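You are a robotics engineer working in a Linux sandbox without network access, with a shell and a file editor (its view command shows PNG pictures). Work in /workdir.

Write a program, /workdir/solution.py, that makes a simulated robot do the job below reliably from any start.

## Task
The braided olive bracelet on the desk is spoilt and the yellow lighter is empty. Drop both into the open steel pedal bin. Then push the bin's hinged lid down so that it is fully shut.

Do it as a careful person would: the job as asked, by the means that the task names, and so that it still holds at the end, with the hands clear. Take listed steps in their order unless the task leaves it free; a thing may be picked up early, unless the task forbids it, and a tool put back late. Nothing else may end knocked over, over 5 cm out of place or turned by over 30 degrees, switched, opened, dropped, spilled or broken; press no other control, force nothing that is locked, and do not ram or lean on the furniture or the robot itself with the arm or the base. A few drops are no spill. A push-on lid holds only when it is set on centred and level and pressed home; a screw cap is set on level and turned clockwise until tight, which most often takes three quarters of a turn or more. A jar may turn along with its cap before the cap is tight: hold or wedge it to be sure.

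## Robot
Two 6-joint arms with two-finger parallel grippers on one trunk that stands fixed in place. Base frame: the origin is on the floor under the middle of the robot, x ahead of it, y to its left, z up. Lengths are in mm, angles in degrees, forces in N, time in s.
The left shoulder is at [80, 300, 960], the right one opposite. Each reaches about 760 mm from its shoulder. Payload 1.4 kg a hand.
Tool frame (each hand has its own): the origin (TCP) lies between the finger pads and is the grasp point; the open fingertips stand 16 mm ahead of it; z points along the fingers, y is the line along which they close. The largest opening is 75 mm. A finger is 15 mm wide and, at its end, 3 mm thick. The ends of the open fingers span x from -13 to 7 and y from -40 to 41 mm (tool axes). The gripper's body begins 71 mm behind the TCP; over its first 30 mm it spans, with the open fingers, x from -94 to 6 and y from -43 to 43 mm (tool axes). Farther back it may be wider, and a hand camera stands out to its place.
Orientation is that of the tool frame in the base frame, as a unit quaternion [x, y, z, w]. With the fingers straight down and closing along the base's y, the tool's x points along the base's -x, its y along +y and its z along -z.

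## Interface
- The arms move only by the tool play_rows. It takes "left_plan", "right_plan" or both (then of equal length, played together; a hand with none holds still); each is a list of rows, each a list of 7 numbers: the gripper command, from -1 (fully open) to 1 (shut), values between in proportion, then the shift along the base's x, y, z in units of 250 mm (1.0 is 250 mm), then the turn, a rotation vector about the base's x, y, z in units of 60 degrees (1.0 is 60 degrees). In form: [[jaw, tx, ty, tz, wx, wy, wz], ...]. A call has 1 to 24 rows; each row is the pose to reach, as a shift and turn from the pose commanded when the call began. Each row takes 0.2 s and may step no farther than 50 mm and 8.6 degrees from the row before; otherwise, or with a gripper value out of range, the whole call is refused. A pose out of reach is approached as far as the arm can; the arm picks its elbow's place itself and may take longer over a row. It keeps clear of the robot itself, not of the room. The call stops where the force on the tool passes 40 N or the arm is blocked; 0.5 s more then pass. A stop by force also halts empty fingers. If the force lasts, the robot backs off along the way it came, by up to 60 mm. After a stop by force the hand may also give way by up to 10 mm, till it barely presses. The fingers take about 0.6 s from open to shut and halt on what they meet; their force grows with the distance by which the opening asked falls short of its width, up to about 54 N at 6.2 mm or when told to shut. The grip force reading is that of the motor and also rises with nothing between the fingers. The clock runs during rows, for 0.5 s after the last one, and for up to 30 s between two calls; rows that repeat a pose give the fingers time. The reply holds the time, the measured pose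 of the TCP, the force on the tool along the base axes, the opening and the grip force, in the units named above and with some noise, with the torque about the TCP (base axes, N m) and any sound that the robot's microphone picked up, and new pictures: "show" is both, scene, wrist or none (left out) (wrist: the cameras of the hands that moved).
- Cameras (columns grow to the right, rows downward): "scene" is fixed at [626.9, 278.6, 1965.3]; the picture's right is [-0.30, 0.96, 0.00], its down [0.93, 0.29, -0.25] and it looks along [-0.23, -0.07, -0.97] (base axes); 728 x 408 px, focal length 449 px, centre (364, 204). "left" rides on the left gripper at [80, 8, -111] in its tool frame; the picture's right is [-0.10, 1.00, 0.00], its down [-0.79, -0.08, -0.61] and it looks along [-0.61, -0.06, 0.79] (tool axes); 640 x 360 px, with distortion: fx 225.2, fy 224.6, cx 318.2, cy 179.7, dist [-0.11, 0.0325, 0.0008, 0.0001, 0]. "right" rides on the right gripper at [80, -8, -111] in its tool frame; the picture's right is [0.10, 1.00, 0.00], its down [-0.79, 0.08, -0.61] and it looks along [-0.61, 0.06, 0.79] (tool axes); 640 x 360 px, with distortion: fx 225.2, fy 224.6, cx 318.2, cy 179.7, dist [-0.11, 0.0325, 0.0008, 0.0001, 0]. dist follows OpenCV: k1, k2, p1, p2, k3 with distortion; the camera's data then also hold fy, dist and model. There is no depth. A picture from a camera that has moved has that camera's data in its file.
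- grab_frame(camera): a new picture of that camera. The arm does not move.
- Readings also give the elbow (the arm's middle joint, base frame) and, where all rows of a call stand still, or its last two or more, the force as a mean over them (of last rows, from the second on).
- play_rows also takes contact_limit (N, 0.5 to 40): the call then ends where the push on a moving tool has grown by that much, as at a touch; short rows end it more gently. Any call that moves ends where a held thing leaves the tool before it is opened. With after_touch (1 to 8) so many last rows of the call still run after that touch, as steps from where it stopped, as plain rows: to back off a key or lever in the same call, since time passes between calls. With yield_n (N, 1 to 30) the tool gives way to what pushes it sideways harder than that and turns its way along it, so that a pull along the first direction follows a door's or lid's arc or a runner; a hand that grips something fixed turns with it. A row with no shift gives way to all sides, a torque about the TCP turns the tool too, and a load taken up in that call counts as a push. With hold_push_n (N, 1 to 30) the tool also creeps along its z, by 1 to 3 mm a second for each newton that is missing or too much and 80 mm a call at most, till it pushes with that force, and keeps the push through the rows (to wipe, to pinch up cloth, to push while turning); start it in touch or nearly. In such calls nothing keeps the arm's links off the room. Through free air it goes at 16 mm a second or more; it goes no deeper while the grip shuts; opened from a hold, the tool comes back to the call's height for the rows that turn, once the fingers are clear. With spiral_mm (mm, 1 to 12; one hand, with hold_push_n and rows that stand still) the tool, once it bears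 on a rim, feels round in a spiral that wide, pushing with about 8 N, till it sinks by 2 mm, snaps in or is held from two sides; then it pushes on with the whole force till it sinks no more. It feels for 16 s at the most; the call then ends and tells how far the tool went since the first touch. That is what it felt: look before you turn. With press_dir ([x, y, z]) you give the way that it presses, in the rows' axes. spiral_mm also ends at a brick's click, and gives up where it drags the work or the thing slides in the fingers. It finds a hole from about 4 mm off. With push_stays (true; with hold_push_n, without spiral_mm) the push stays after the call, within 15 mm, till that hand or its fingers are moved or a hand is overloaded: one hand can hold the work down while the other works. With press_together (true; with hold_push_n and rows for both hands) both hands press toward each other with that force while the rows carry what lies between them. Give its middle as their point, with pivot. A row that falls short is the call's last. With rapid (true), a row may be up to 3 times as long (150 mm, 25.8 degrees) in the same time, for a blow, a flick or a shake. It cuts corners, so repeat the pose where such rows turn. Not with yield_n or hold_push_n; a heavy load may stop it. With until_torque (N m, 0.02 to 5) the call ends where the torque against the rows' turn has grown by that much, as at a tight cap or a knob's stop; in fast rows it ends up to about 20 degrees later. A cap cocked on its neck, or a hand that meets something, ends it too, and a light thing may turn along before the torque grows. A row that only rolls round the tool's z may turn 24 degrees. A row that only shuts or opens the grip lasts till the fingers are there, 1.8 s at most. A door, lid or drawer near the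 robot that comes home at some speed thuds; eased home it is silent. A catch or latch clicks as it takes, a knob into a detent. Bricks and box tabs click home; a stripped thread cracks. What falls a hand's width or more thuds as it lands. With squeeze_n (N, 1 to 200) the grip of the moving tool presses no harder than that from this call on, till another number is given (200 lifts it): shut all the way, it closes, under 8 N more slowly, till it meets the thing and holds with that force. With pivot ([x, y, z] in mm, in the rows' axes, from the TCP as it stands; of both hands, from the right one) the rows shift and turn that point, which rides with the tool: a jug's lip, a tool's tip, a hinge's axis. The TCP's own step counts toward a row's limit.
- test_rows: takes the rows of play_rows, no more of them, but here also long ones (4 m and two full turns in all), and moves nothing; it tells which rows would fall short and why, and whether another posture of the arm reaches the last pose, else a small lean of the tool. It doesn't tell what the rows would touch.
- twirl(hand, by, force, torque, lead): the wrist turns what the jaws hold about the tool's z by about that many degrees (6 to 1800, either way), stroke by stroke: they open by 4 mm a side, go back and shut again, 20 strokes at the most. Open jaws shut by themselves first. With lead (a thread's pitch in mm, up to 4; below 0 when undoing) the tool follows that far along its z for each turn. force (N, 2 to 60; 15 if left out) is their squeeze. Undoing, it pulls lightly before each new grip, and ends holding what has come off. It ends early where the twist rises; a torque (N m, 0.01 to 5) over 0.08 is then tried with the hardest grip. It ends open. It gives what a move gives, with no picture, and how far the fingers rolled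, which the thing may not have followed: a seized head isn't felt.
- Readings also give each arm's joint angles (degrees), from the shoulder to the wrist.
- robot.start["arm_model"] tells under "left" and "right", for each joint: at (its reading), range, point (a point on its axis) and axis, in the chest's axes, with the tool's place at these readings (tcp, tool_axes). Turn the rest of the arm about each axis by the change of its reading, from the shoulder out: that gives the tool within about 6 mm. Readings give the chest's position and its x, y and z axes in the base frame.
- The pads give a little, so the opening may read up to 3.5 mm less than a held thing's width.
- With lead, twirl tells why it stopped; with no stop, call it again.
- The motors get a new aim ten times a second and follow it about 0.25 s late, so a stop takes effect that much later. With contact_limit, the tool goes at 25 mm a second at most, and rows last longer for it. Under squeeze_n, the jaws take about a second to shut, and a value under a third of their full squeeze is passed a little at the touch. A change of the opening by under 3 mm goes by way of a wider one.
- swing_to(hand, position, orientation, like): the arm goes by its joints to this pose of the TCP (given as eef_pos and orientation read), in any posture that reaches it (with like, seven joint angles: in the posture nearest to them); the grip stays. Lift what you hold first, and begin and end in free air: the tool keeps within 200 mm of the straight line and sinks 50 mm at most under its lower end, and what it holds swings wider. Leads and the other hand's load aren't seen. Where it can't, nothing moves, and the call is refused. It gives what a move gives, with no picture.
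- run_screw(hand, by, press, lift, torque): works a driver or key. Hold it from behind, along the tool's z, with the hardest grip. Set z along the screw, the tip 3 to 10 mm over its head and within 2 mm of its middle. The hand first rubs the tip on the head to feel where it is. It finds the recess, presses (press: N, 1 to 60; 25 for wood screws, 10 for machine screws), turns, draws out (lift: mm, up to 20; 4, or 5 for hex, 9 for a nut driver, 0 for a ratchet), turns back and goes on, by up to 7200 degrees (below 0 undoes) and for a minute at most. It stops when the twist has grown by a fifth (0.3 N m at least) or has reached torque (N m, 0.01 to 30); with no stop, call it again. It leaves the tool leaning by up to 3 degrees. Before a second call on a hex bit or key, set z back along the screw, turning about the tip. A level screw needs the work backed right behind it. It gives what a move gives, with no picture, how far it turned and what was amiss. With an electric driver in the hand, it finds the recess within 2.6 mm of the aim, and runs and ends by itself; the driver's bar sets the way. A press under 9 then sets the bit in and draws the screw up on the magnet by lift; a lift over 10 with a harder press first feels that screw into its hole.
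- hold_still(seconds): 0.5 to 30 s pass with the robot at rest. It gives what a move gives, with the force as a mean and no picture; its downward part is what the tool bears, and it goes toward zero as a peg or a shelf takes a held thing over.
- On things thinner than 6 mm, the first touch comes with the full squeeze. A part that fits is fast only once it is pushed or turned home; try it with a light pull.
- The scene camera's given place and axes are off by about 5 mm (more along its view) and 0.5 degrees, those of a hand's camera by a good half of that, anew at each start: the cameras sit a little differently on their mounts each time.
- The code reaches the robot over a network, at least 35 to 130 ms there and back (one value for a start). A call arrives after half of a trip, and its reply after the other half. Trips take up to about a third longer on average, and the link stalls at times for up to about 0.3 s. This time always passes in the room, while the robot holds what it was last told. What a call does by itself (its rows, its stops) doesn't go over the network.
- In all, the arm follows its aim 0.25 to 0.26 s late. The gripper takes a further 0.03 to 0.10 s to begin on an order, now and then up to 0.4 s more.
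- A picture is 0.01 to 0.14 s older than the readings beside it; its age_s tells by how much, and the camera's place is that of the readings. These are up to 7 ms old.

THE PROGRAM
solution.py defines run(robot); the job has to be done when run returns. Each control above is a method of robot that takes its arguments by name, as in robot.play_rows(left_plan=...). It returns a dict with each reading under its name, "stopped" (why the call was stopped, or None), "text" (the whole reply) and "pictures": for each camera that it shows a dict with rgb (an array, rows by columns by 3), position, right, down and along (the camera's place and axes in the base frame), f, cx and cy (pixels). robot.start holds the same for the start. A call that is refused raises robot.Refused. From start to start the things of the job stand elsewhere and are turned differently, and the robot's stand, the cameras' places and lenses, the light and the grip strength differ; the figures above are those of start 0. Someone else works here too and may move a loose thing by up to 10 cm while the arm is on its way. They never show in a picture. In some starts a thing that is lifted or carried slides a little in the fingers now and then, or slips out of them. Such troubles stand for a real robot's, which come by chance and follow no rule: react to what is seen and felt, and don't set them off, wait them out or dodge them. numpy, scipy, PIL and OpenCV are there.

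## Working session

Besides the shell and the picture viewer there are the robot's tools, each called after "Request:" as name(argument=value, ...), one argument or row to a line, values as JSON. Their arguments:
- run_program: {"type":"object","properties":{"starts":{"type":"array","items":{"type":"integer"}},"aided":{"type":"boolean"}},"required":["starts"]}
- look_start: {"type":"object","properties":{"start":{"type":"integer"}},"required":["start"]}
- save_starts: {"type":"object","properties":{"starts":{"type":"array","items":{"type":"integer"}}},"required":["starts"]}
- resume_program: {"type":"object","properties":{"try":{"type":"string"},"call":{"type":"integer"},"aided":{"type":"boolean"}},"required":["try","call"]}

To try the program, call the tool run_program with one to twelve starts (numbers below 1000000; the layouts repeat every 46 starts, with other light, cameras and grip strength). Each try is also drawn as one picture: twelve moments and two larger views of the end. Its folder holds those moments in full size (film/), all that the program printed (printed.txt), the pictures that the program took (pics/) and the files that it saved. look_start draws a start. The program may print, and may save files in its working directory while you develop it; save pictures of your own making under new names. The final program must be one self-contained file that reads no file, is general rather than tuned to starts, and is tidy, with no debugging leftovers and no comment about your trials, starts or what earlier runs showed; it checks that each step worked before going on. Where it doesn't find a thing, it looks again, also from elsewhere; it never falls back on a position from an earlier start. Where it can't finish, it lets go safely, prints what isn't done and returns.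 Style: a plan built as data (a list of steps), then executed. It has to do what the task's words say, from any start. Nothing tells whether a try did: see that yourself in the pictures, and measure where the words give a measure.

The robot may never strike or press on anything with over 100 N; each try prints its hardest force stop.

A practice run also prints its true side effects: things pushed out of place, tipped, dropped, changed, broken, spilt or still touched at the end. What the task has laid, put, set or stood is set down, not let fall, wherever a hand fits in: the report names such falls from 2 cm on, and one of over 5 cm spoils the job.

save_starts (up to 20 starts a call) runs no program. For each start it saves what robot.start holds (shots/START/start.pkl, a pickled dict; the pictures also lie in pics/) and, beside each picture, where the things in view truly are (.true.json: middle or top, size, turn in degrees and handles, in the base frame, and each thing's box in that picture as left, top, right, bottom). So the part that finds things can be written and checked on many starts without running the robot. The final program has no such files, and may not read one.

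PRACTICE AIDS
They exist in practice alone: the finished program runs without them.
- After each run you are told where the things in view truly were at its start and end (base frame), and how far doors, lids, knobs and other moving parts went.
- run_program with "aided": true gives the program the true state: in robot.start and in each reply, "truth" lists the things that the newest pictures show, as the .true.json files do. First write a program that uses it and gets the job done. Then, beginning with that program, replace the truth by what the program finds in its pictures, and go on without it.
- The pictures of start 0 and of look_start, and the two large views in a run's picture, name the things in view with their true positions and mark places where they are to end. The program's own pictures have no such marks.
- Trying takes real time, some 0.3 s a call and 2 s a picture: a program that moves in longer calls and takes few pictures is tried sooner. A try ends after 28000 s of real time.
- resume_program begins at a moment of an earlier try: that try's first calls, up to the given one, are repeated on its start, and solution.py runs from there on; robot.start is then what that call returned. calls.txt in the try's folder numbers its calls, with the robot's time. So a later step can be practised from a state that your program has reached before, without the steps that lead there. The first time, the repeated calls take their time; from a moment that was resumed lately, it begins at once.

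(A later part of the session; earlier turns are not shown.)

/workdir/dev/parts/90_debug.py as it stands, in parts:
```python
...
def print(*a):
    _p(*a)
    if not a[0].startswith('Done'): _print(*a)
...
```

```bash
cd /workdir/dev; sed -n 1,300p parts/50_job.py
```

```text
# ---------------------------------------------------------------- the things to throw away

@dataclass(frozen=True)
class Thing:
    """A thing lying on the desk. Its outline and grips (x, y, azimuth, cost) are in its own level frame."""
    name: str
    on_desk: Pattern
    in_bin: Pattern
    width: float
    height: float
    grips: np.ndarray
    outline: np.ndarray
    skews: np.ndarray
    cants: np.ndarray
    easy_cant: float

    @staticmethod
    def placed(points, sighting):
        along = heading(sighting.yaw)
        return sighting.place + points[:, :1] * along + points[:, 1:2] * np.cross(UP, along)

    def grips_at(self, sighting):
        """Where it can be pinched, and the azimuth in which it runs there."""
        return self.placed(self.grips, sighting), sighting.yaw + self.grips[:, 2]


def ring_points(count):
    a = np.linspace(0, 2 * np.pi, count, endpoint=False)
    tangent = np.stack([-np.sin(a), np.cos(a)], -1) * RING_AXES
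    return np.column_stack([np.stack([np.cos(a), np.sin(a)], -1) * RING_AXES, bearing(tangent), 0 * a])


THE_BRACELET = Thing("olive bracelet", BRACELET, BRACELET_IN_BIN, width=11, height=25,
                     grips=ring_points(24), outline=ring_points(12),
                     skews=np.arange(-30, 31, 15), cants=np.arange(-15, 16, 5), easy_cant=10)
THE_LIGHTER = Thing("yellow lighter", LIGHTER, LIGHTER_IN_BIN, width=24, height=12,
                    grips=np.array([[4, 0, 0, 0], [-14, 0, 0, 5], [22, 0, 0, 4]]),
                    outline=np.array([[-28, 0], [0, 0], [28, 0]]),
                    skews=np.arange(-45, 46, 5), cants=np.arange(-15, 16, 3), easy_cant=6)

PADS = np.array([0.0, 0.0, 10.0])
OVER_MOUTH = 65.0
TIPPING, PRESSING = (LID_OPEN, 80, 65, 50, 35), (35, 20, 8, 0)


@dataclass
class Grasp:
    hand: str
    grip: int
    frame: np.ndarray
    gap: float
    skew: float
    down: np.ndarray
    near: np.ndarray
    hover: np.ndarray
    felt_rise: float = 0.0


# ---------------------------------------------------------------- the job

class Job:
    def __init__(self, robot):
        self.world = World()
        self.body = Body(robot, self.world)
        self.resting = set()
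        self.holding = None
        self.dropped = set()
        self.refuted = []
        self.missed = []

    # -- looking

    def nearest_hand(self, point):
        return min(HANDS, key=lambda hand: norm(point - self.body.arms[hand].base))

    def look_from(self, offers):
        """Go to the best of the (places, frames, costs) offered for each hand; its camera's view, or None."""
        floor, options = self.world.travel_floor(), []
        for hand, (places, frames, cost) in offers.items():
            best, total = self.body.cheapest(hand, [(places, frames)], cost,
                                             lambda _, q, hand=hand: self.body.room(hand, q, floor))
            if best is not None:
                options.append((total, hand, self.body.arms[hand].inverse(places[best], frames[best])))
        for _, hand, joints in sorted(options):
            with suppress(Trouble):
                self.take_turn(hand)
                self.body.travel(hand, joints)
                return self.body.view(hand)
        return None

    def look_at(self, point):
        """Bring a hand's camera high over the point."""
        hand = self.nearest_hand(point)
        aside, lean, slant, height = grid(range(-60, 61, 20), range(-10, 51, 10), (0, 12, 24, 36, 46),
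                                          (1040, 1080, 1120, 1160, 1200))
        azimuth = bearing(point - self.body.arms[hand].base) + aside
        frames = tool_frame(azimuth, lean)
        back = (height - point[2]) * np.tan(np.radians(slant))
        camera = at_height(point, 0) + height[:, None] * UP - back[:, None] * heading(azimuth)
        off_middle = np.abs(slant - lean - 17)
        cost = (slant / 20) ** 2 + (aside / 60) ** 2 + ((1200 - height) / 70) ** 2 + (off_middle / 7) ** 4
        cost[off_middle > 12] = np.inf
        return self.look_from({hand: (camera - frames @ CAMERA, frames, cost)})

    def survey(self):
        """A new scene picture, in which a shift of the open bin or of the spool is noted."""
        scene = self.body.view("scene")
        self.note_bin(scene, self.world.bin, 120, moved=25)
        self.note_spool(scene, WORK_MIDDLE, WORK_HALF)
        return scene

    def views(self, spots):
        """The scene, then a hand's view of each spot not yet seen; with each, the square to search."""
        scene = self.survey()
        yield scene, WORK_MIDDLE, WORK_HALF
        spots = sorted(spots, key=lambda spot: scene.shows(spot, 60))
        while spots:
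            spot = spots.pop(0)
            view = self.look_at(spot)
            if view is not None:
                yield self.survey(), WORK_MIDDLE, WORK_HALF
                yield view, spot, 260
                spots = [other for other in spots if not view.shows(other, 45)]

    def search_desk(self, view, pattern, centre, half):
        """Search the desk, but not the bin beside it, the spool's foot or the places of wrong sightings."""
        world = self.world
        view.hide(np.vstack([at_height(world.bin, z) + circle(BIN_R, 24) for z in (DESK_Z, RIM_Z)]))
        view.hide(lid_shell(world.bin, world.hinge_azimuth))
        barred = [(place, 45) for place in (*self.refuted, world.spool) if place is not None]
        barred.append((world.bin, BIN_R + 20))

        def allowed(points):
            clear = [norm((points - place)[..., :2]) > radius for place, radius in barred]
            return np.all([world.desk.may_bear(points), *clear], axis=0)

        return search(view, pattern, centre, half, allowed=allowed)

    def look_for(self, pattern, spots):
        """The first sighting on the desk, and the view that it is from."""
        for view, centre, half in self.views(spots):
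            sighting = self.search_desk(view, pattern, centre, half)
            if sighting:
                return sighting, view
        return None, None

    def desk_spots(self, first):
        """Places in reach that may be on the desk; those near the first and surely on the desk in front."""
        desk = self.world.desk
        spots = level_table(WORK_MIDDLE, DESK_Z, 120, 6).reshape(-1, 3)
        reach = np.min([norm(spots[:, :2] - arm.base[:2]) for arm in self.body.arms.values()], axis=0)
        off_chest = box_distance((np.abs(spots - CHEST_MIDDLE) - CHEST_HALF)[:, :2])
        spots = spots[desk.may_bear(spots) & (spots[:, 0] > 0) & (off_chest > 60) & (reach < 720)]
        return spots[np.argsort(norm(spots[:, :2] - first[:2]) + 3 * desk.off_top[desk.cells(spots)])]

    def note_bin(self, view, centre, half, moved=0.0):
        """Take the open bin's place and hinge from the view, if it lies at least so far from the old one."""
        sighting = search(view, OPEN_BIN, centre, half)
        if sighting and norm(sighting.place[:2] - centre[:2]) >= moved:
            azimuths = np.arange(0, 360, 2.0)
            self.world.bin = sighting.place
            self.world.hinge_azimuth = azimuths[rate_hinges(view, sighting.place, azimuths).argmax()]
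        return sighting is not None

    def note_spool(self, view, centre, half):
        """Take the spool's place from the view; once it is known, only from near there."""
        if self.world.spool is not None:
            centre, half = self.world.spool, 120
        sighting = search(view, SPOOL, centre, half, allowed=self.world.desk.may_bear)
        if sighting:
            self.world.spool = sighting.place

    def find_spool(self, near):
        """Find the spool, which stands tall enough to be hit, if it is anywhere about the place."""
        outward = bearing(near - self.body.arms[self.nearest_hand(near)].base)
        views = self.views(at_height(near, SPOOL.z) + 120 * heading(outward + np.array([0, -60, 60, -120, 120, 180])))
        while self.world.spool is None and (found := next(views, None)):
            self.note_spool(*found)

    def poses_over_bin(self, hand, point, shorts, heights):
        """Tool poses that bring a point of the tool frame over the bin, and what each costs."""
        aside, lean, roll, short, height = grid(range(-40, 41, 20), range(-10, 81, 10), range(-90, 91, 30),
                                                shorts, heights)
        toward = bearing(self.world.bin - self.body.arms[hand].base)
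        frames = tool_frame(toward + aside, lean) @ Rotation.from_euler("z", roll[:, None], degrees=True).as_matrix()
        middle = self.world.bin - 12 * heading(self.world.hinge_azimuth)
        places = middle - short[:, None] * heading(toward) + height[:, None] * UP - frames @ point
        cost = ((lean / 40) ** 2 + (short / (0.4 * max(shorts))) ** 2 + ((height - min(heights)) / 60) ** 2
                + (norm(turn_between(self.body.pose(hand)[1], frames)) / 120) ** 2)
        return places, frames, cost

    def shows_in_bin(self, view, thing):
        view.hide(self.world.bin + circle(MOUTH_R, 24), invert=True)
        return search(view, thing.in_bin, self.world.bin, BIN_R) is not None

    def look_in_bin(self, thing):
        """Whether a hand's camera, brought over the bin, finds the thing on its bottom."""
        offers = {}
        for hand in HANDS:
            places, frames, cost = self.poses_over_bin(hand, CAMERA, (0, 30, 60, 90), (130, 170, 210))
            offers[hand] = places, frames, cost + 40 * (1 - self.world.bottom_in_sight(places, frames))
        view = self.look_from(offers)
        return view is not None and self.shows_in_bin(view, thing)

    # -- resting

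    def rest(self, hand):
        """Fold the arm up near its shoulder, clear of the bin."""
        if hand in self.resting:
            return
        arm, floor = self.body.arms[hand], self.world.travel_floor()
        swing, radius, height = grid(np.arange(0, 76, 15), (230, 270), (960, 990))
        azimuth = swing * np.sign(arm.base[1])
        places = at_height(arm.base, 0) + radius[:, None] * heading(azimuth) + height[:, None] * UP
        frames = tool_frame(azimuth, 10 + 0 * azimuth)
        cost = (swing / 40) ** 2
        if self.world.bin is not None:
            cost += (np.maximum(340 - norm(places[:, :2] - self.world.bin[:2]), 0) / 30) ** 2
        best, _ = self.body.cheapest(hand, [(places, frames)], cost, lambda _, q: self.body.room(hand, q, floor))
        if best is not None:
            for _ in range(2):
                if not self.body.travel(hand, arm.inverse(places[best], frames[best])):
                    self.resting.add(hand)
                    return
        raise Trouble(f"the {hand} arm cannot get out of the way")

    def take_turn(self, hand):
        """One hand works at a time; the other waits out of its way."""
        self.rest(HANDS[1 - HANDS.index(hand)])
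        self.resting.discard(hand)

    # -- picking up

    def choose_grasp(self, thing, sighting, view, hovering=None):
        """The most upright pinch across the thing that is in reach and clear of its neighbours."""
        points, azimuths = thing.grips_at(sighting)
        index, skew, flip, lean, cant = grid(range(len(points)), thing.skews, (0, 180),
                                             (*range(-24, 25, 6), *range(30, 49, 3)), thing.cants)
        index = index.astype(int)
        frames = tool_frame(azimuths[index] + skew + flip, lean, cant)
        slant = np.radians(np.abs(skew))
        gaps = np.minimum(thing.width / np.cos(slant) + 20 * np.tan(slant) + 32, FULL_GAP)
        down = points[index] - frames @ PADS
        down[:, 2] = DESK_Z - TIP * frames[:, 2, 2] + gaps / 2 * np.abs(frames[:, 2, 1])
        margin = thing.height + 20 + 20 * norm(frames[:, :2, 2])[:, None]
        near = down + margin * UP
        hover = near + (self.world.travel_floor() + 50 - DESK_Z - margin) * frames[:, :, 2] / frames[:, 2:, 2]
        cost = (thing.grips[index, 3] + (skew / 25) ** 2 + (cant / thing.easy_cant) ** 2
                + (lean / 30) ** 2 + (np.maximum(lean - 42, 0) / 3) ** 2)
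        for side in (-1, 1):
            beside = points + side * (thing.width / 2 + 22) * heading(azimuths + 90)
            cost += 8 * view.clutter(beside, 13)[index]
        for earlier in self.missed[1:]:
            cost += 2 * (norm(down - earlier.down) < 30) * (norm(turn_between(earlier.frame, frames)) < 12)
        stages = [(down, frames), (near, frames), ((near + hover) / 2, frames), (hover, frames)]
        options = []
        for hand in [hovering] if hovering else HANDS:
            place, frame = self.body.pose(hand)
            turn = norm(turn_between(frame, frames))
            change = ramp(turn, 0, 60) + ramp(norm(hover - place), 0, 80) if hovering else (turn / 120) ** 2
            best, total = self.body.cheapest(hand, stages, cost + change, lambda _, q, hand=hand: self.body.room(
                hand, q, DESK_Z - 25, gap=gaps.mean(), touching=True))
            if best is not None:
                options.append((total + 4 * (hand != self.nearest_hand(sighting.place)), hand, best))
        if not options:
            raise NotThere(f"no hand can take hold of the {thing.name} where it was seen")
        _, hand, k = min(options)
        return Grasp(hand, index[k], frames[k], gaps[k], skew[k], down[k], near[k], hover[k])

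    def hover(self, grasp):
        if not self.holding:
            self.body.opening[grasp.hand] = grasp.gap
        if self.body.travel(grasp.hand, self.body.arms[grasp.hand].inverse(grasp.hover, grasp.frame)):
            raise Trouble("the arm met something on its way")

    def come_over(self, thing, sighting, view):
        """Come over the thing and look again until the hand stands right for what it sees."""
        grasp = self.choose_grasp(thing, sighting, view)
        hand = grasp.hand
        self.take_turn(hand)
        self.hover(grasp)
        for _ in range(3):
            view = self.body.view(hand)
            sighting = self.search_desk(view, thing.on_desk, sighting.place, 150)
            if sighting is None:
                raise NotThere(f"the {thing.name} is not where it was seen")
            grasp = self.choose_grasp(thing, sighting, view, hand)
            place, frame = self.body.pose(hand)
            if norm(grasp.hover - place) < 35 and norm(turn_between(frame, grasp.frame)) < 20:
                break
            self.hover(grasp)
        return grasp, sighting

    def misfit(self, thing, grasp, sighting, view, rise):
        """Find the thing in a close view, with the desk so much higher than the arm's readings have it.

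        Gives the new sighting, the level shift from the pads to its grip, and that across the gap.
        """
        pattern = replace(thing.on_desk, z=thing.on_desk.z + rise)
        sighting = search(view, pattern, sighting.place, 60, sighting.yaw)
```

```bash
cd /workdir/dev; sed -n 301,600p parts/50_job.py; cat build.sh; ls /workdir /workdir/tries 2>/dev/null | head -80
```

```text
        if sighting is None:
            raise Trouble(f"the {thing.name} is no longer under the hand")
        place, frame = self.body.pose(grasp.hand)
        points, azimuths = thing.grips_at(sighting)
        shifts = (points - place - frame @ PADS) * [1, 1, 0]
        k = np.where(thing.grips[:, 3] <= thing.grips[grasp.grip, 3], norm(shifts), np.inf).argmin()
        skew = wrap(bearing(frame[:, 1]) - 90 - azimuths[k], 180)
        if norm(shifts[k]) > 45 or abs(skew) > abs(grasp.skew) + 25:
            raise Trouble(f"the {thing.name} has moved")
        return sighting, shifts[k], abs(shifts[k] @ frame[:, 1])

    def likely_rise(self, thing, grasp):
        """The desk's rise as felt in the last miss at this place, where a finger may have stood on the thing."""
        felt = [0.0] + [earlier.felt_rise for earlier in self.missed if norm(earlier.down - grasp.down) < 80]
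        return max(felt[-1] - thing.height / 2, min(felt[-1], 0))

    def close_in(self, thing, grasp, sighting):
        """Bring the open fingers down on both sides of the thing, checking by sight on the way."""
        body, hand = self.body, grasp.hand
        arm, near, rise = body.arms[hand], grasp.near, self.likely_rise(thing, grasp)
        body.opening[hand] = grasp.gap
        for _ in range(4):
            if body.settle(hand, near, grasp.frame, 6):
                raise Trouble("the hand met something on its way down")
            view = body.view(hand)
            sighting, shift, across = self.misfit(thing, grasp, sighting, view, rise)
            down = arm.within_reach(at_height(body.pose(hand)[0] + shift, grasp.down[2]), grasp.frame)
            near = at_height(down, near[2])
            joints = arm.inverse(np.array([near, down]), np.array([grasp.frame] * 2))
            if body.room(hand, joints, DESK_Z - 25, touching=True).min() < 0:
                raise Trouble(f"the hand has no room round the {thing.name}")
            if across < 7 and norm(shift) < 14:
                break
        self.missed.append(grasp)
        grasp.felt_rise = body.touch_down(hand, down, grasp.frame)
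        sighting, shift, across = self.misfit(thing, grasp, sighting, view, grasp.felt_rise)
        if across > 14 or norm(shift) > 24:
            raise Trouble(f"the {thing.name} is not between the fingers")
        return sighting, shift

    def withdraw(self, grasp):
        """Straight up off the desk, then back along the fingers."""
        body, hand = self.body, grasp.hand
        place = body.pose(hand)[0]
        if place[2] < grasp.near[2] - 5:
            body.move(hand, at_height(place, grasp.near[2] + 8), step=10)
        body.move(hand, grasp.hover, grasp.frame)

    def holds(self, thing, hand):
        return EMPTY_GAP < self.body.gap(hand) < 1.6 * thing.width + 12

    def pick_up(self, thing, sighting, view):
        body = self.body
        grasp, sighting = self.come_over(thing, sighting, view)
        hand = grasp.hand
        try:
            sighting, shift = self.close_in(thing, grasp, sighting)
            body.set_fingers(hand, 0)
            if not self.holds(thing, hand):
                body.set_fingers(hand, grasp.gap)
                raise Trouble(f"the fingers have missed the {thing.name}")
            place, frame = body.pose(hand)
            outline = thing.placed(thing.outline, sighting) - shift
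            body.load[hand] = np.column_stack([(outline - place) @ frame, np.full(len(outline), 16.0)])
            self.holding, self.missed = grasp, []
        finally:
            self.withdraw(grasp)

    # -- dropping

    def choose_drop(self, hand):
        """Joint angles that hold the load low over the bin, so that it falls clear of the fingers."""
        middle = self.body.load[hand][:, :3].mean(0)
        places, frames, cost = self.poses_over_bin(hand, middle, (0, 15, 30, 45), (45, 75, 105, 135))
        hanging = np.maximum(-frames[:, 2, :2] @ middle[:2] - 20, 0)
        cost += (hanging / 6) ** 2 + (frames[:, 2, 1] / 0.6) ** 4 + 1 - self.world.bottom_in_sight(places, frames)
        best, _ = self.body.cheapest(hand, [(places, frames)], cost,
                                     lambda _, q: self.body.room(hand, q, RIM_Z - 15, gap=FULL_GAP))
        if best is None:
            raise Trouble("the hand cannot get over the bin")
        return self.body.arms[hand].inverse(places[best], frames[best])

    def load_place(self, hand):
        place, frame = self.body.pose(hand)
        return place + frame @ self.body.load[hand][:, :3].mean(0)

    def off_bin(self, point):
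        return norm((point - self.world.bin)[:2])

    def let_go(self, gap):
        hand, self.holding = self.holding.hand, None
        self.body.load[hand] = None
        self.body.set_fingers(hand, gap)

    def put_back(self):
        """Lay what is held down where it was taken."""
        grasp = self.holding
        if grasp is not None:
            if self.body.gap(grasp.hand) > EMPTY_GAP:
                self.hover(grasp)
                self.body.move(grasp.hand, grasp.near, grasp.frame)
                self.body.touch_down(grasp.hand, grasp.down, grasp.frame)
                self.let_go(grasp.gap)
                self.withdraw(grasp)
            else:
                self.let_go(grasp.gap)

    def carry_to_bin(self):
        """Carry the load over the bin and let it fall. Gives the place where it left the hand."""
        body, hand = self.body, self.holding.hand
        for _ in range(4):
            self.survey()
            where = self.load_place(hand)
            if body.gap(hand) < EMPTY_GAP or self.off_bin(where) < OVER_MOUTH:
                self.let_go(FULL_GAP)
                return where
            body.travel(hand, self.choose_drop(hand), step=30)
        raise Trouble("the hand doesn't get over the bin")

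    def see_fallen(self, thing, hand):
        """Make sure that the thing has left the hand: it is heard or seen to land, or the fingers shut on nothing."""
        body = self.body
        if body.heard_thud() or self.shows_in_bin(body.view(hand), thing):
            return True
        for _ in range(3):
            body.shake(hand)
            body.set_fingers(hand, 0)
            empty = body.gap(hand) < EMPTY_GAP
            body.set_fingers(hand, FULL_GAP)
            if empty:
                return True
        return False

    # -- shutting the lid

    def choose_push(self, arc):
        """The hand, and its poses from off the lid's outside on along the arc of openings."""
        world = self.world
        openings, off_lid = [arc[0], *arc], [50] + [0] * len(arc)
        radius, aside, turn, lean_from, lean_to = grid((110, 140, 170, 200), range(-70, 71, 35), range(-60, 61, 20),
                                                       range(5, 81, 15), range(0, 71, 10))
        off_middle = np.hypot(radius - BIN_R, aside)
        options = []
        for hand in HANDS:
            azimuth = bearing(world.bin - self.body.arms[hand].base) + turn
            stages, facing = [], []
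            for opening, off in zip(openings, off_lid):
                hinge, across, outward = lid_frame(world.bin, world.hinge_azimuth, opening)
                tips = (hinge + radius[:, None] * across + aside[:, None] * np.cross(across, outward)
                        + (lid_top(off_middle) + off)[:, None] * outward)
                frames = tool_frame(azimuth, lean_to + (lean_from - lean_to) * ramp(opening, arc[-1], arc[0]))
                stages.append((tips - TIP * frames[:, :, 2], frames))
                facing.append(-frames[:, :, 2] @ outward)
            cost = (3 * (1 - np.min(facing, axis=0)) + (off_middle / 80) ** 12 + (aside / 70) ** 2 + ((radius - 190) / 60) ** 2
                    + ((lean_from - lean_to) / 60) ** 2 + (turn / 80) ** 2)
            best, total = self.body.cheapest(hand, stages, cost, lambda k, q, hand=hand: self.body.room(
                hand, q, RIM_Z - 15, gap=0, lid_openings=[openings[k]], touching=True))
            if best is not None:
                options.append((total, hand, np.array([p[best] for p, _ in stages]),
                                np.array([f[best] for _, f in stages])))
        if not options:
            raise Trouble("no hand can get at the lid's outside")
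        return min(options, key=lambda option: option[0])[1:]

    def push_along(self, hand, places, frames):
        """Take the shut fingers to the first of these poses and slowly through the others; False at a stop."""
        body, arm = self.body, self.body.arms[hand]
        joints = arm.inverse(places, frames)
        self.take_turn(hand)
        body.set_fingers(hand, 0)
        return not (body.travel(hand, joints[0]) or body.follow(hand, *arm.forward(through(joints, 20))[:2], step=12))

    def lid_stands_open(self):
        """With the hands out of the way, whether the scene picture shows the bin's mouth."""
        self.clear_hands()
        stands_open = self.note_bin(self.body.view("scene"), self.world.bin, 120)
        self.world.lid_openings = (LID_OPEN,) if stands_open else PRESSING
        return stands_open

    # -- the steps of the plan

    def find_bin(self):
        for hand, camera in ((None, "scene"), ("left", "scene"), ("right", "scene"), (None, "left"), (None, "right")):
            if hand:
                self.rest(hand)
            if self.note_bin(self.body.view(camera), WORK_MIDDLE, WORK_HALF):
                break
        else:
            raise Trouble("the open bin is not to be seen")
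        for hand in HANDS:
            centres, _ = self.body.balls(hand)
            if norm(centres[:, :2] - self.world.bin[:2]).min() < BIN_R:
                self.rest(hand)
        scene = self.body.view("scene")
        self.note_bin(scene, self.world.bin, 40)
        self.world.desk = Desk(scene)

    def throw_away(self, thing):
        """Find the thing, pick it up and drop it into the bin, until it is no longer on the desk."""
        last_seen, left_hand_at_bin, self.refuted = self.world.bin, False, []
        for _ in range(10):
            spots = [] if thing.name in self.dropped else self.desk_spots(last_seen)
            sighting, view = self.look_for(thing.on_desk, spots)
            if sighting is None:
                if thing.name in self.dropped:
                    return
                if left_hand_at_bin:
                    print(f"Unsure: the {thing.name} slipped out at the bin and is seen neither in it nor on the desk.")
                    self.dropped.add(thing.name)
                    return
                if not self.refuted:
                    raise Trouble(f"the {thing.name} is not to be seen on the desk")
                self.refuted = []
                continue
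            try:
                self.find_spool(sighting.place)
                self.pick_up(thing, sighting, view)
                self.dropped.discard(thing.name)
                hand = self.holding.hand
                last_seen, self.refuted = self.carry_to_bin(), []
                left_hand_at_bin = self.off_bin(last_seen) < 1.5 * BIN_R
                if self.off_bin(last_seen) < OVER_MOUTH:
                    if not self.see_fallen(thing, hand):
                        raise Trouble(f"the {thing.name} is caught in the fingers")
                    self.dropped.add(thing.name)
                elif left_hand_at_bin and self.look_in_bin(thing):
                    self.dropped.add(thing.name)
                else:
                    print(f"Trying again: the {thing.name} has slipped out of the fingers.")
            except Trouble as trouble:
                print(f"Trying again: {trouble}.")
                self.put_back()
                if isinstance(trouble, NotThere):
                    self.refuted.append(sighting.place)
        raise Trouble(f"the {thing.name} could not be brought to the bin")

    def check_desk(self, *things):
        """With the hands out of the way, see that nothing has fallen back onto the desk."""
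        for thing in things:
            self.clear_hands()
            self.throw_away(thing)

    def tip_lid(self):
        """Push the open lid over from behind."""
        for _ in range(3):
            if self.push_along(*self.choose_push(TIPPING)):
                self.world.lid_openings = PRESSING
            if not self.lid_stands_open():
                return
        raise Trouble("the lid still stands open")

    def press_lid(self):
        """Follow the lid down from above, until the fingers feel it lie on the rim."""
        for _ in range(3):
            hand, places, frames = self.choose_push(PRESSING)
            self.push_along(hand, places[:-1], frames[:-1])
            felt_shut = self.body.touch_down(hand, places[-1], frames[-1]) < 22
            self.body.move(hand, places[1], frames[1])
            if self.lid_stands_open():
                self.tip_lid()
            elif felt_shut:
                return
        raise Trouble("the lid does not lie fully shut")

    def clear_hands(self):
        self.put_back()
        for hand in HANDS:
            self.rest(hand)


PLAN = [
    ("find the open bin", Job.find_bin, ()),
    ("drop the olive bracelet into the bin", Job.throw_away, (THE_BRACELET,)),
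    ("drop the yellow lighter into the bin", Job.throw_away, (THE_LIGHTER,)),
    ("see that neither is left on the desk", Job.check_desk, (THE_BRACELET, THE_LIGHTER)),
    ("push the bin's lid over", Job.tip_lid, ()),
    ("press the lid fully shut", Job.press_lid, ()),
    ("take the hands clear", Job.clear_hands, ()),
]


def run(robot):
    job = Job(robot)
    for number, (name, step, arguments) in enumerate(PLAN):
        try:
            step(job, *arguments)
        except (Trouble, robot.Refused) as trouble:
            print(f"Stopped: {trouble}.")
            print("Not done: " + "; ".join(later[0] for later in PLAN[number:]) + ".")
            with suppress(Trouble, robot.Refused):
                job.clear_hands()
            return
        print(f"Done: {name}.")
cd /workdir/dev; if [ "$1" = final ]; then cat parts/[1-5]*.py > ../solution.py; else cat parts/*.py > ../solution.py; fi; python3 -c "import ast;ast.parse(open('/workdir/solution.py').read())"
/workdir:
dev
pics
runs
shots
solution.py
start0
view
```

```bash
cd /workdir/runs; ls | tail -20; ls 014_start38 014_start38/film; cat 014_start38/printed.txt
```

```text
013_start18
013_start19
013_start22
013_start28
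013_start29
013_start3
013_start40
013_start43
014_start15
014_start18
014_start3
014_start37
014_start38
014_start40
014_start44
014_start47
014_start49
014_start59
014_start7
014_start81
014_start38:
calls.txt
dbg.txt
film
film.png
log.pkl
pics
printed.txt
solution.py

014_start38/film:
00_0s.png
01_1s.png
02_11s.png
03_27s.png
04_38s.png
05_56s.png
06_64s.png
07_74s.png
08_81s.png
09_100s.png
10_113s.png
11_120s.png
```

View /workdir/runs/014_start38/film.png

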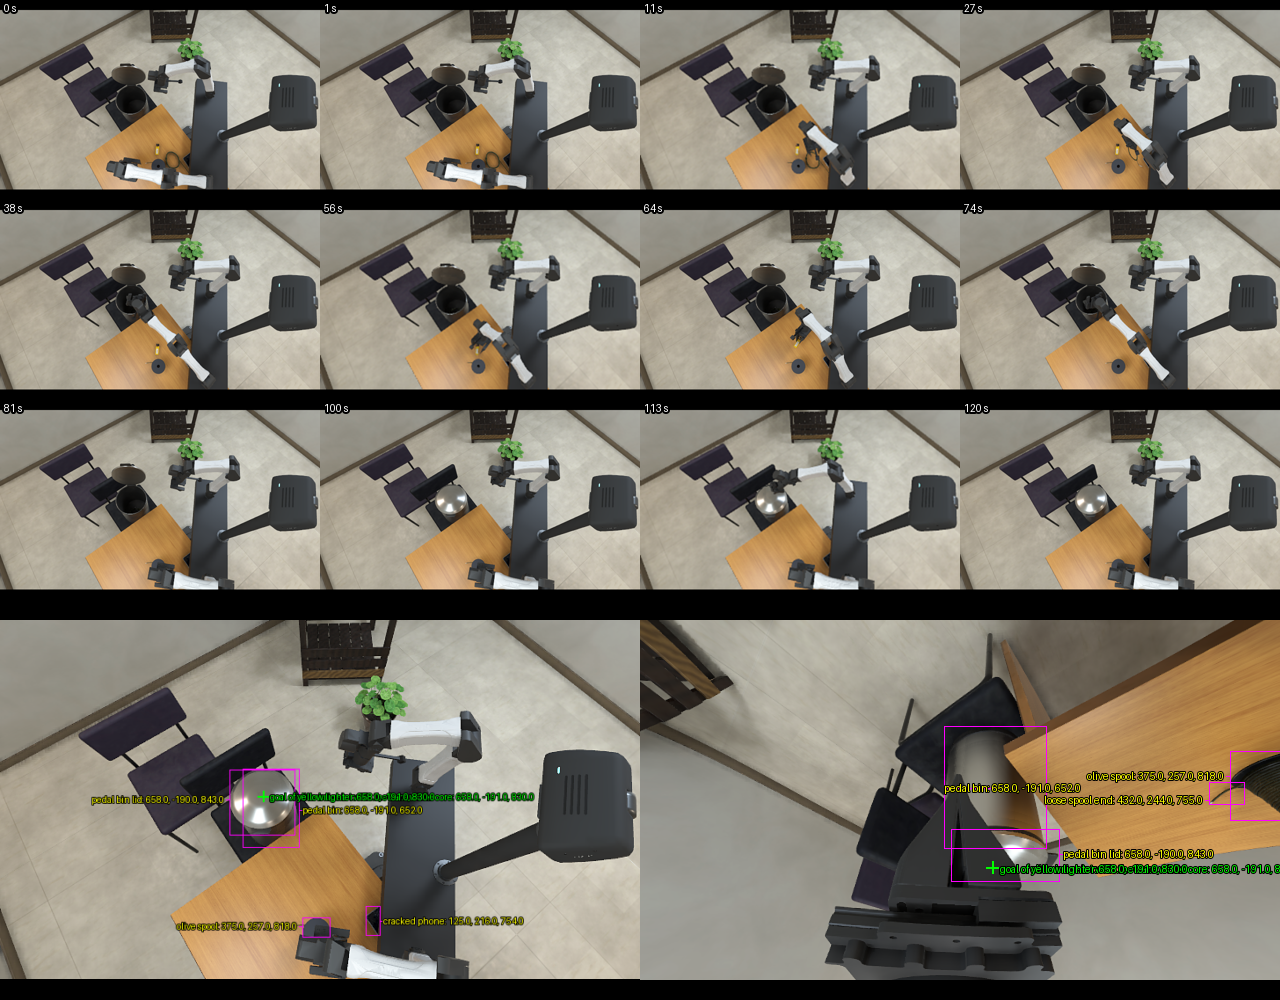

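```bash
cd /workdir/runs; cat 014_start38/calls.txt | head -100; cat /workdir/dev/parts/90_debug.py
```

```text
1 0.1 s grab_frame
2 0.5 s grab_frame
3 0.7 s grab_frame
4 6.0 s play_rows
5 11.2 s play_rows
6 11.3 s grab_frame
7 14.2 s play_rows
8 14.3 s grab_frame
9 15.6 s play_rows
10 16.8 s play_rows
11 18.0 s play_rows
12 19.2 s play_rows
13 20.4 s play_rows
14 21.6 s play_rows
15 23.1 s play_rows
16 25.1 s play_rows
17 26.7 s play_rows
18 26.7 s grab_frame
19 36.3 s play_rows
20 36.4 s grab_frame
21 37.8 s play_rows
22 37.9 s grab_frame
23 39.0 s grab_frame
24 50.9 s play_rows
25 51.1 s grab_frame
26 53.9 s play_rows
27 54.0 s grab_frame
28 55.2 s play_rows
29 56.4 s play_rows
30 57.6 s play_rows
31 58.8 s play_rows
32 60.3 s play_rows
33 62.0 s play_rows
34 63.7 s play_rows
35 63.7 s grab_frame
36 72.7 s play_rows
37 72.8 s grab_frame
38 74.3 s play_rows
39 74.3 s grab_frame
40 80.0 s play_rows
41 80.1 s grab_frame
42 81.0 s grab_frame
43 84.0 s play_rows
44 89.3 s play_rows
45 93.7 s play_rows
46 100.2 s play_rows
47 100.2 s grab_frame
48 101.6 s play_rows
49 104.2 s play_rows
50 107.0 s play_rows
51 108.2 s play_rows
52 109.4 s play_rows
53 110.6 s play_rows
54 111.8 s play_rows
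55 113.4 s play_rows
56 119.5 s play_rows
57 120.3 s play_rows
58 120.4 s grab_frame


import pickle, time
_run, _search, _print, _f = run, search, print, None
def _p(*a):
    global _f
    _f = _f or open('dbg.txt', 'w'); _print(*a, file=_f, flush=True)
def print(*a):
    _p(*a)
    if not a[0].startswith('Done'): _print(*a)
class _Spy:
    def __init__(s, r): s._r = r; s.start = r.start; s.Refused = r.Refused; s.log = [('start', {}, r.start)]; s.n = 0
    def __getattr__(s, name):
        def call(**k):
            import sys
            r = getattr(s._r, name)(**k); s.log.append((name, k, r)); s.n += 1
            f = sys._getframe(1); names = []
            while f is not None:
                if f.f_code.co_name not in ('play', 'follow', '<module>', 'run', 'call'): names.append(f.f_code.co_name)
                if f.f_code.co_name == 'run': break
                f = f.f_back
            if name == 'play_rows':
                h = 'left' if 'left_plan' in k else 'right'
                _p('  #%d t=%.0f %s n=%d %s %s gap %.1f F%s %s %s' % (s.n, r['time_s'], h[0], len(k[h + '_plan']), '<'.join(names[:3]), np.round(r[h + '_eef_pos']).astype(int).tolist(), r[h + '_finger_gap'], np.round(r[h + '_contact_force']).astype(int).tolist(), (r['stopped'] or '')[:110], [str(x)[:60] + ':' + str(v)[:80] for x, v in r.items() if x == 'heard' or 'reach' in x]))
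            else: _p('  #%d %s %s %s' % (s.n, name, k, '<'.join(names[:3])))
            return r
        return call
def search(view, pattern, centre, half, yaw=None, allowed=None):
    import dataclasses
    f = _search(view, dataclasses.replace(pattern, enough=-1), centre, half, yaw, allowed)
    _p('     see', pattern.rate.__name__[5:], 'S' if view.free.shape[1] > 700 else 'w', f.place.round().tolist(), round(f.yaw), '%.2f' % f.score)
    return f if f.score >= pattern.enough else None
_cg = Job.choose_grasp
def _choose(self, *a):
    g = _cg(self, *a); q = self.body.arms[g.hand].inverse(g.down, g.frame)
    _p('     grasp', g.hand, g.down.round().tolist(), 'az %d lean %d cant %d skew %d gap %d' % (bearing(g.frame[:, 1]) - 90, np.degrees(np.arcsin(-g.frame[2, 0])), np.degrees(np.arcsin(g.frame[2, 1])), g.skew, g.gap), q.round().tolist(), 'room %d' % self.body.room(g.hand, q, DESK_Z - 25, gap=g.gap, touching=True))
    return g
Job.choose_grasp = _choose
_td = Body.touch_down
def _touch(self, hand, place, frame):
    r = _td(self, hand, place, frame); _p('     touch', 'T', (self.pose(hand)[0] - place).round().tolist(), 'Fz', self.reading[hand + '_contact_force'][2]); return r
Body.touch_down = _touch
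_lg = Job.let_go
def _let_go(self, gap):
    h = self.holding.hand; f = self.body.pose(h)[1]
    _p('     letgo', 'held' if self.body.gap(h) > 2 else 'SLIPPED', self.load_place(h).round().tolist(), 'off %d lean %d yz %.2f' % (self.off_bin(self.load_place(h)), np.degrees(np.arccos(-f[2, 2])), f[2, 1])); _lg(self, gap)
Job.let_go = _let_go
_mf = Job.misfit
def _mis(self, *a):
    r = _mf(self, *a); _p('     mis %d/%d' % (r[2], norm(r[1]))); return r
Job.misfit = _mis
_cp = Job.choose_push
def _push(self, arc):
    h, p, f = _cp(self, arc); q = self.body.arms[h].inverse(p, f)
    _p('     push', h, 'elbow', q[[0, -1], 2].round().tolist(), 'lean', np.degrees(np.arccos(-f[[0, -1], 2, 2])).round().tolist()); return h, p, f
Job.choose_push = _push
def run(robot):
    spy = _Spy(robot); t = time.process_time()
    try: _run(spy)
    finally:
        pickle.dump(spy.log, open('log.pkl', 'wb')); _p('cpu %.0f' % (time.process_time() - t))
```

```bash
cd /workdir/runs; python3 - <<'E'
import os,collections
d=collections.defaultdict(list)
for n in sorted(os.listdir('.')):
    if '_start' in n:
        r,s=n.split('_start'); 
        try: s=int(s)
        except: continue
        d[s%46].append((r,s))
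for l in range(46): print(l,d[l])
E
cd /workdir/dev; bash build.sh
```

```text
0 [('010', 0)]
1 [('010', 1), ('011', 1), ('014', 47)]
2 [('004', 2), ('005', 2), ('008', 48), ('009', 2)]
3 [('011', 3), ('012', 3), ('013', 3), ('014', 3), ('014', 49)]
4 []
5 [('010', 5)]
6 []
7 [('014', 7)]
8 [('011', 8), ('012', 8)]
9 []
10 []
11 []
12 []
13 [('011', 13), ('014', 59)]
14 []
15 [('014', 15)]
16 []
17 []
18 [('013', 18), ('014', 18)]
19 [('013', 19)]
20 []
21 []
22 [('013', 22)]
23 [('011', 23), ('012', 23)]
24 []
25 [('012', 25)]
26 [('010', 26)]
27 []
28 [('011', 28), ('013', 28)]
29 [('012', 29), ('013', 29)]
30 []
31 []
32 []
33 []
34 []
35 [('012', 35), ('014', 81)]
36 []
37 [('014', 37)]
38 [('014', 38)]
39 []
40 [('013', 40), ('014', 40)]
41 []
42 []
43 [('013', 43)]
44 [('014', 44)]
45 []
```

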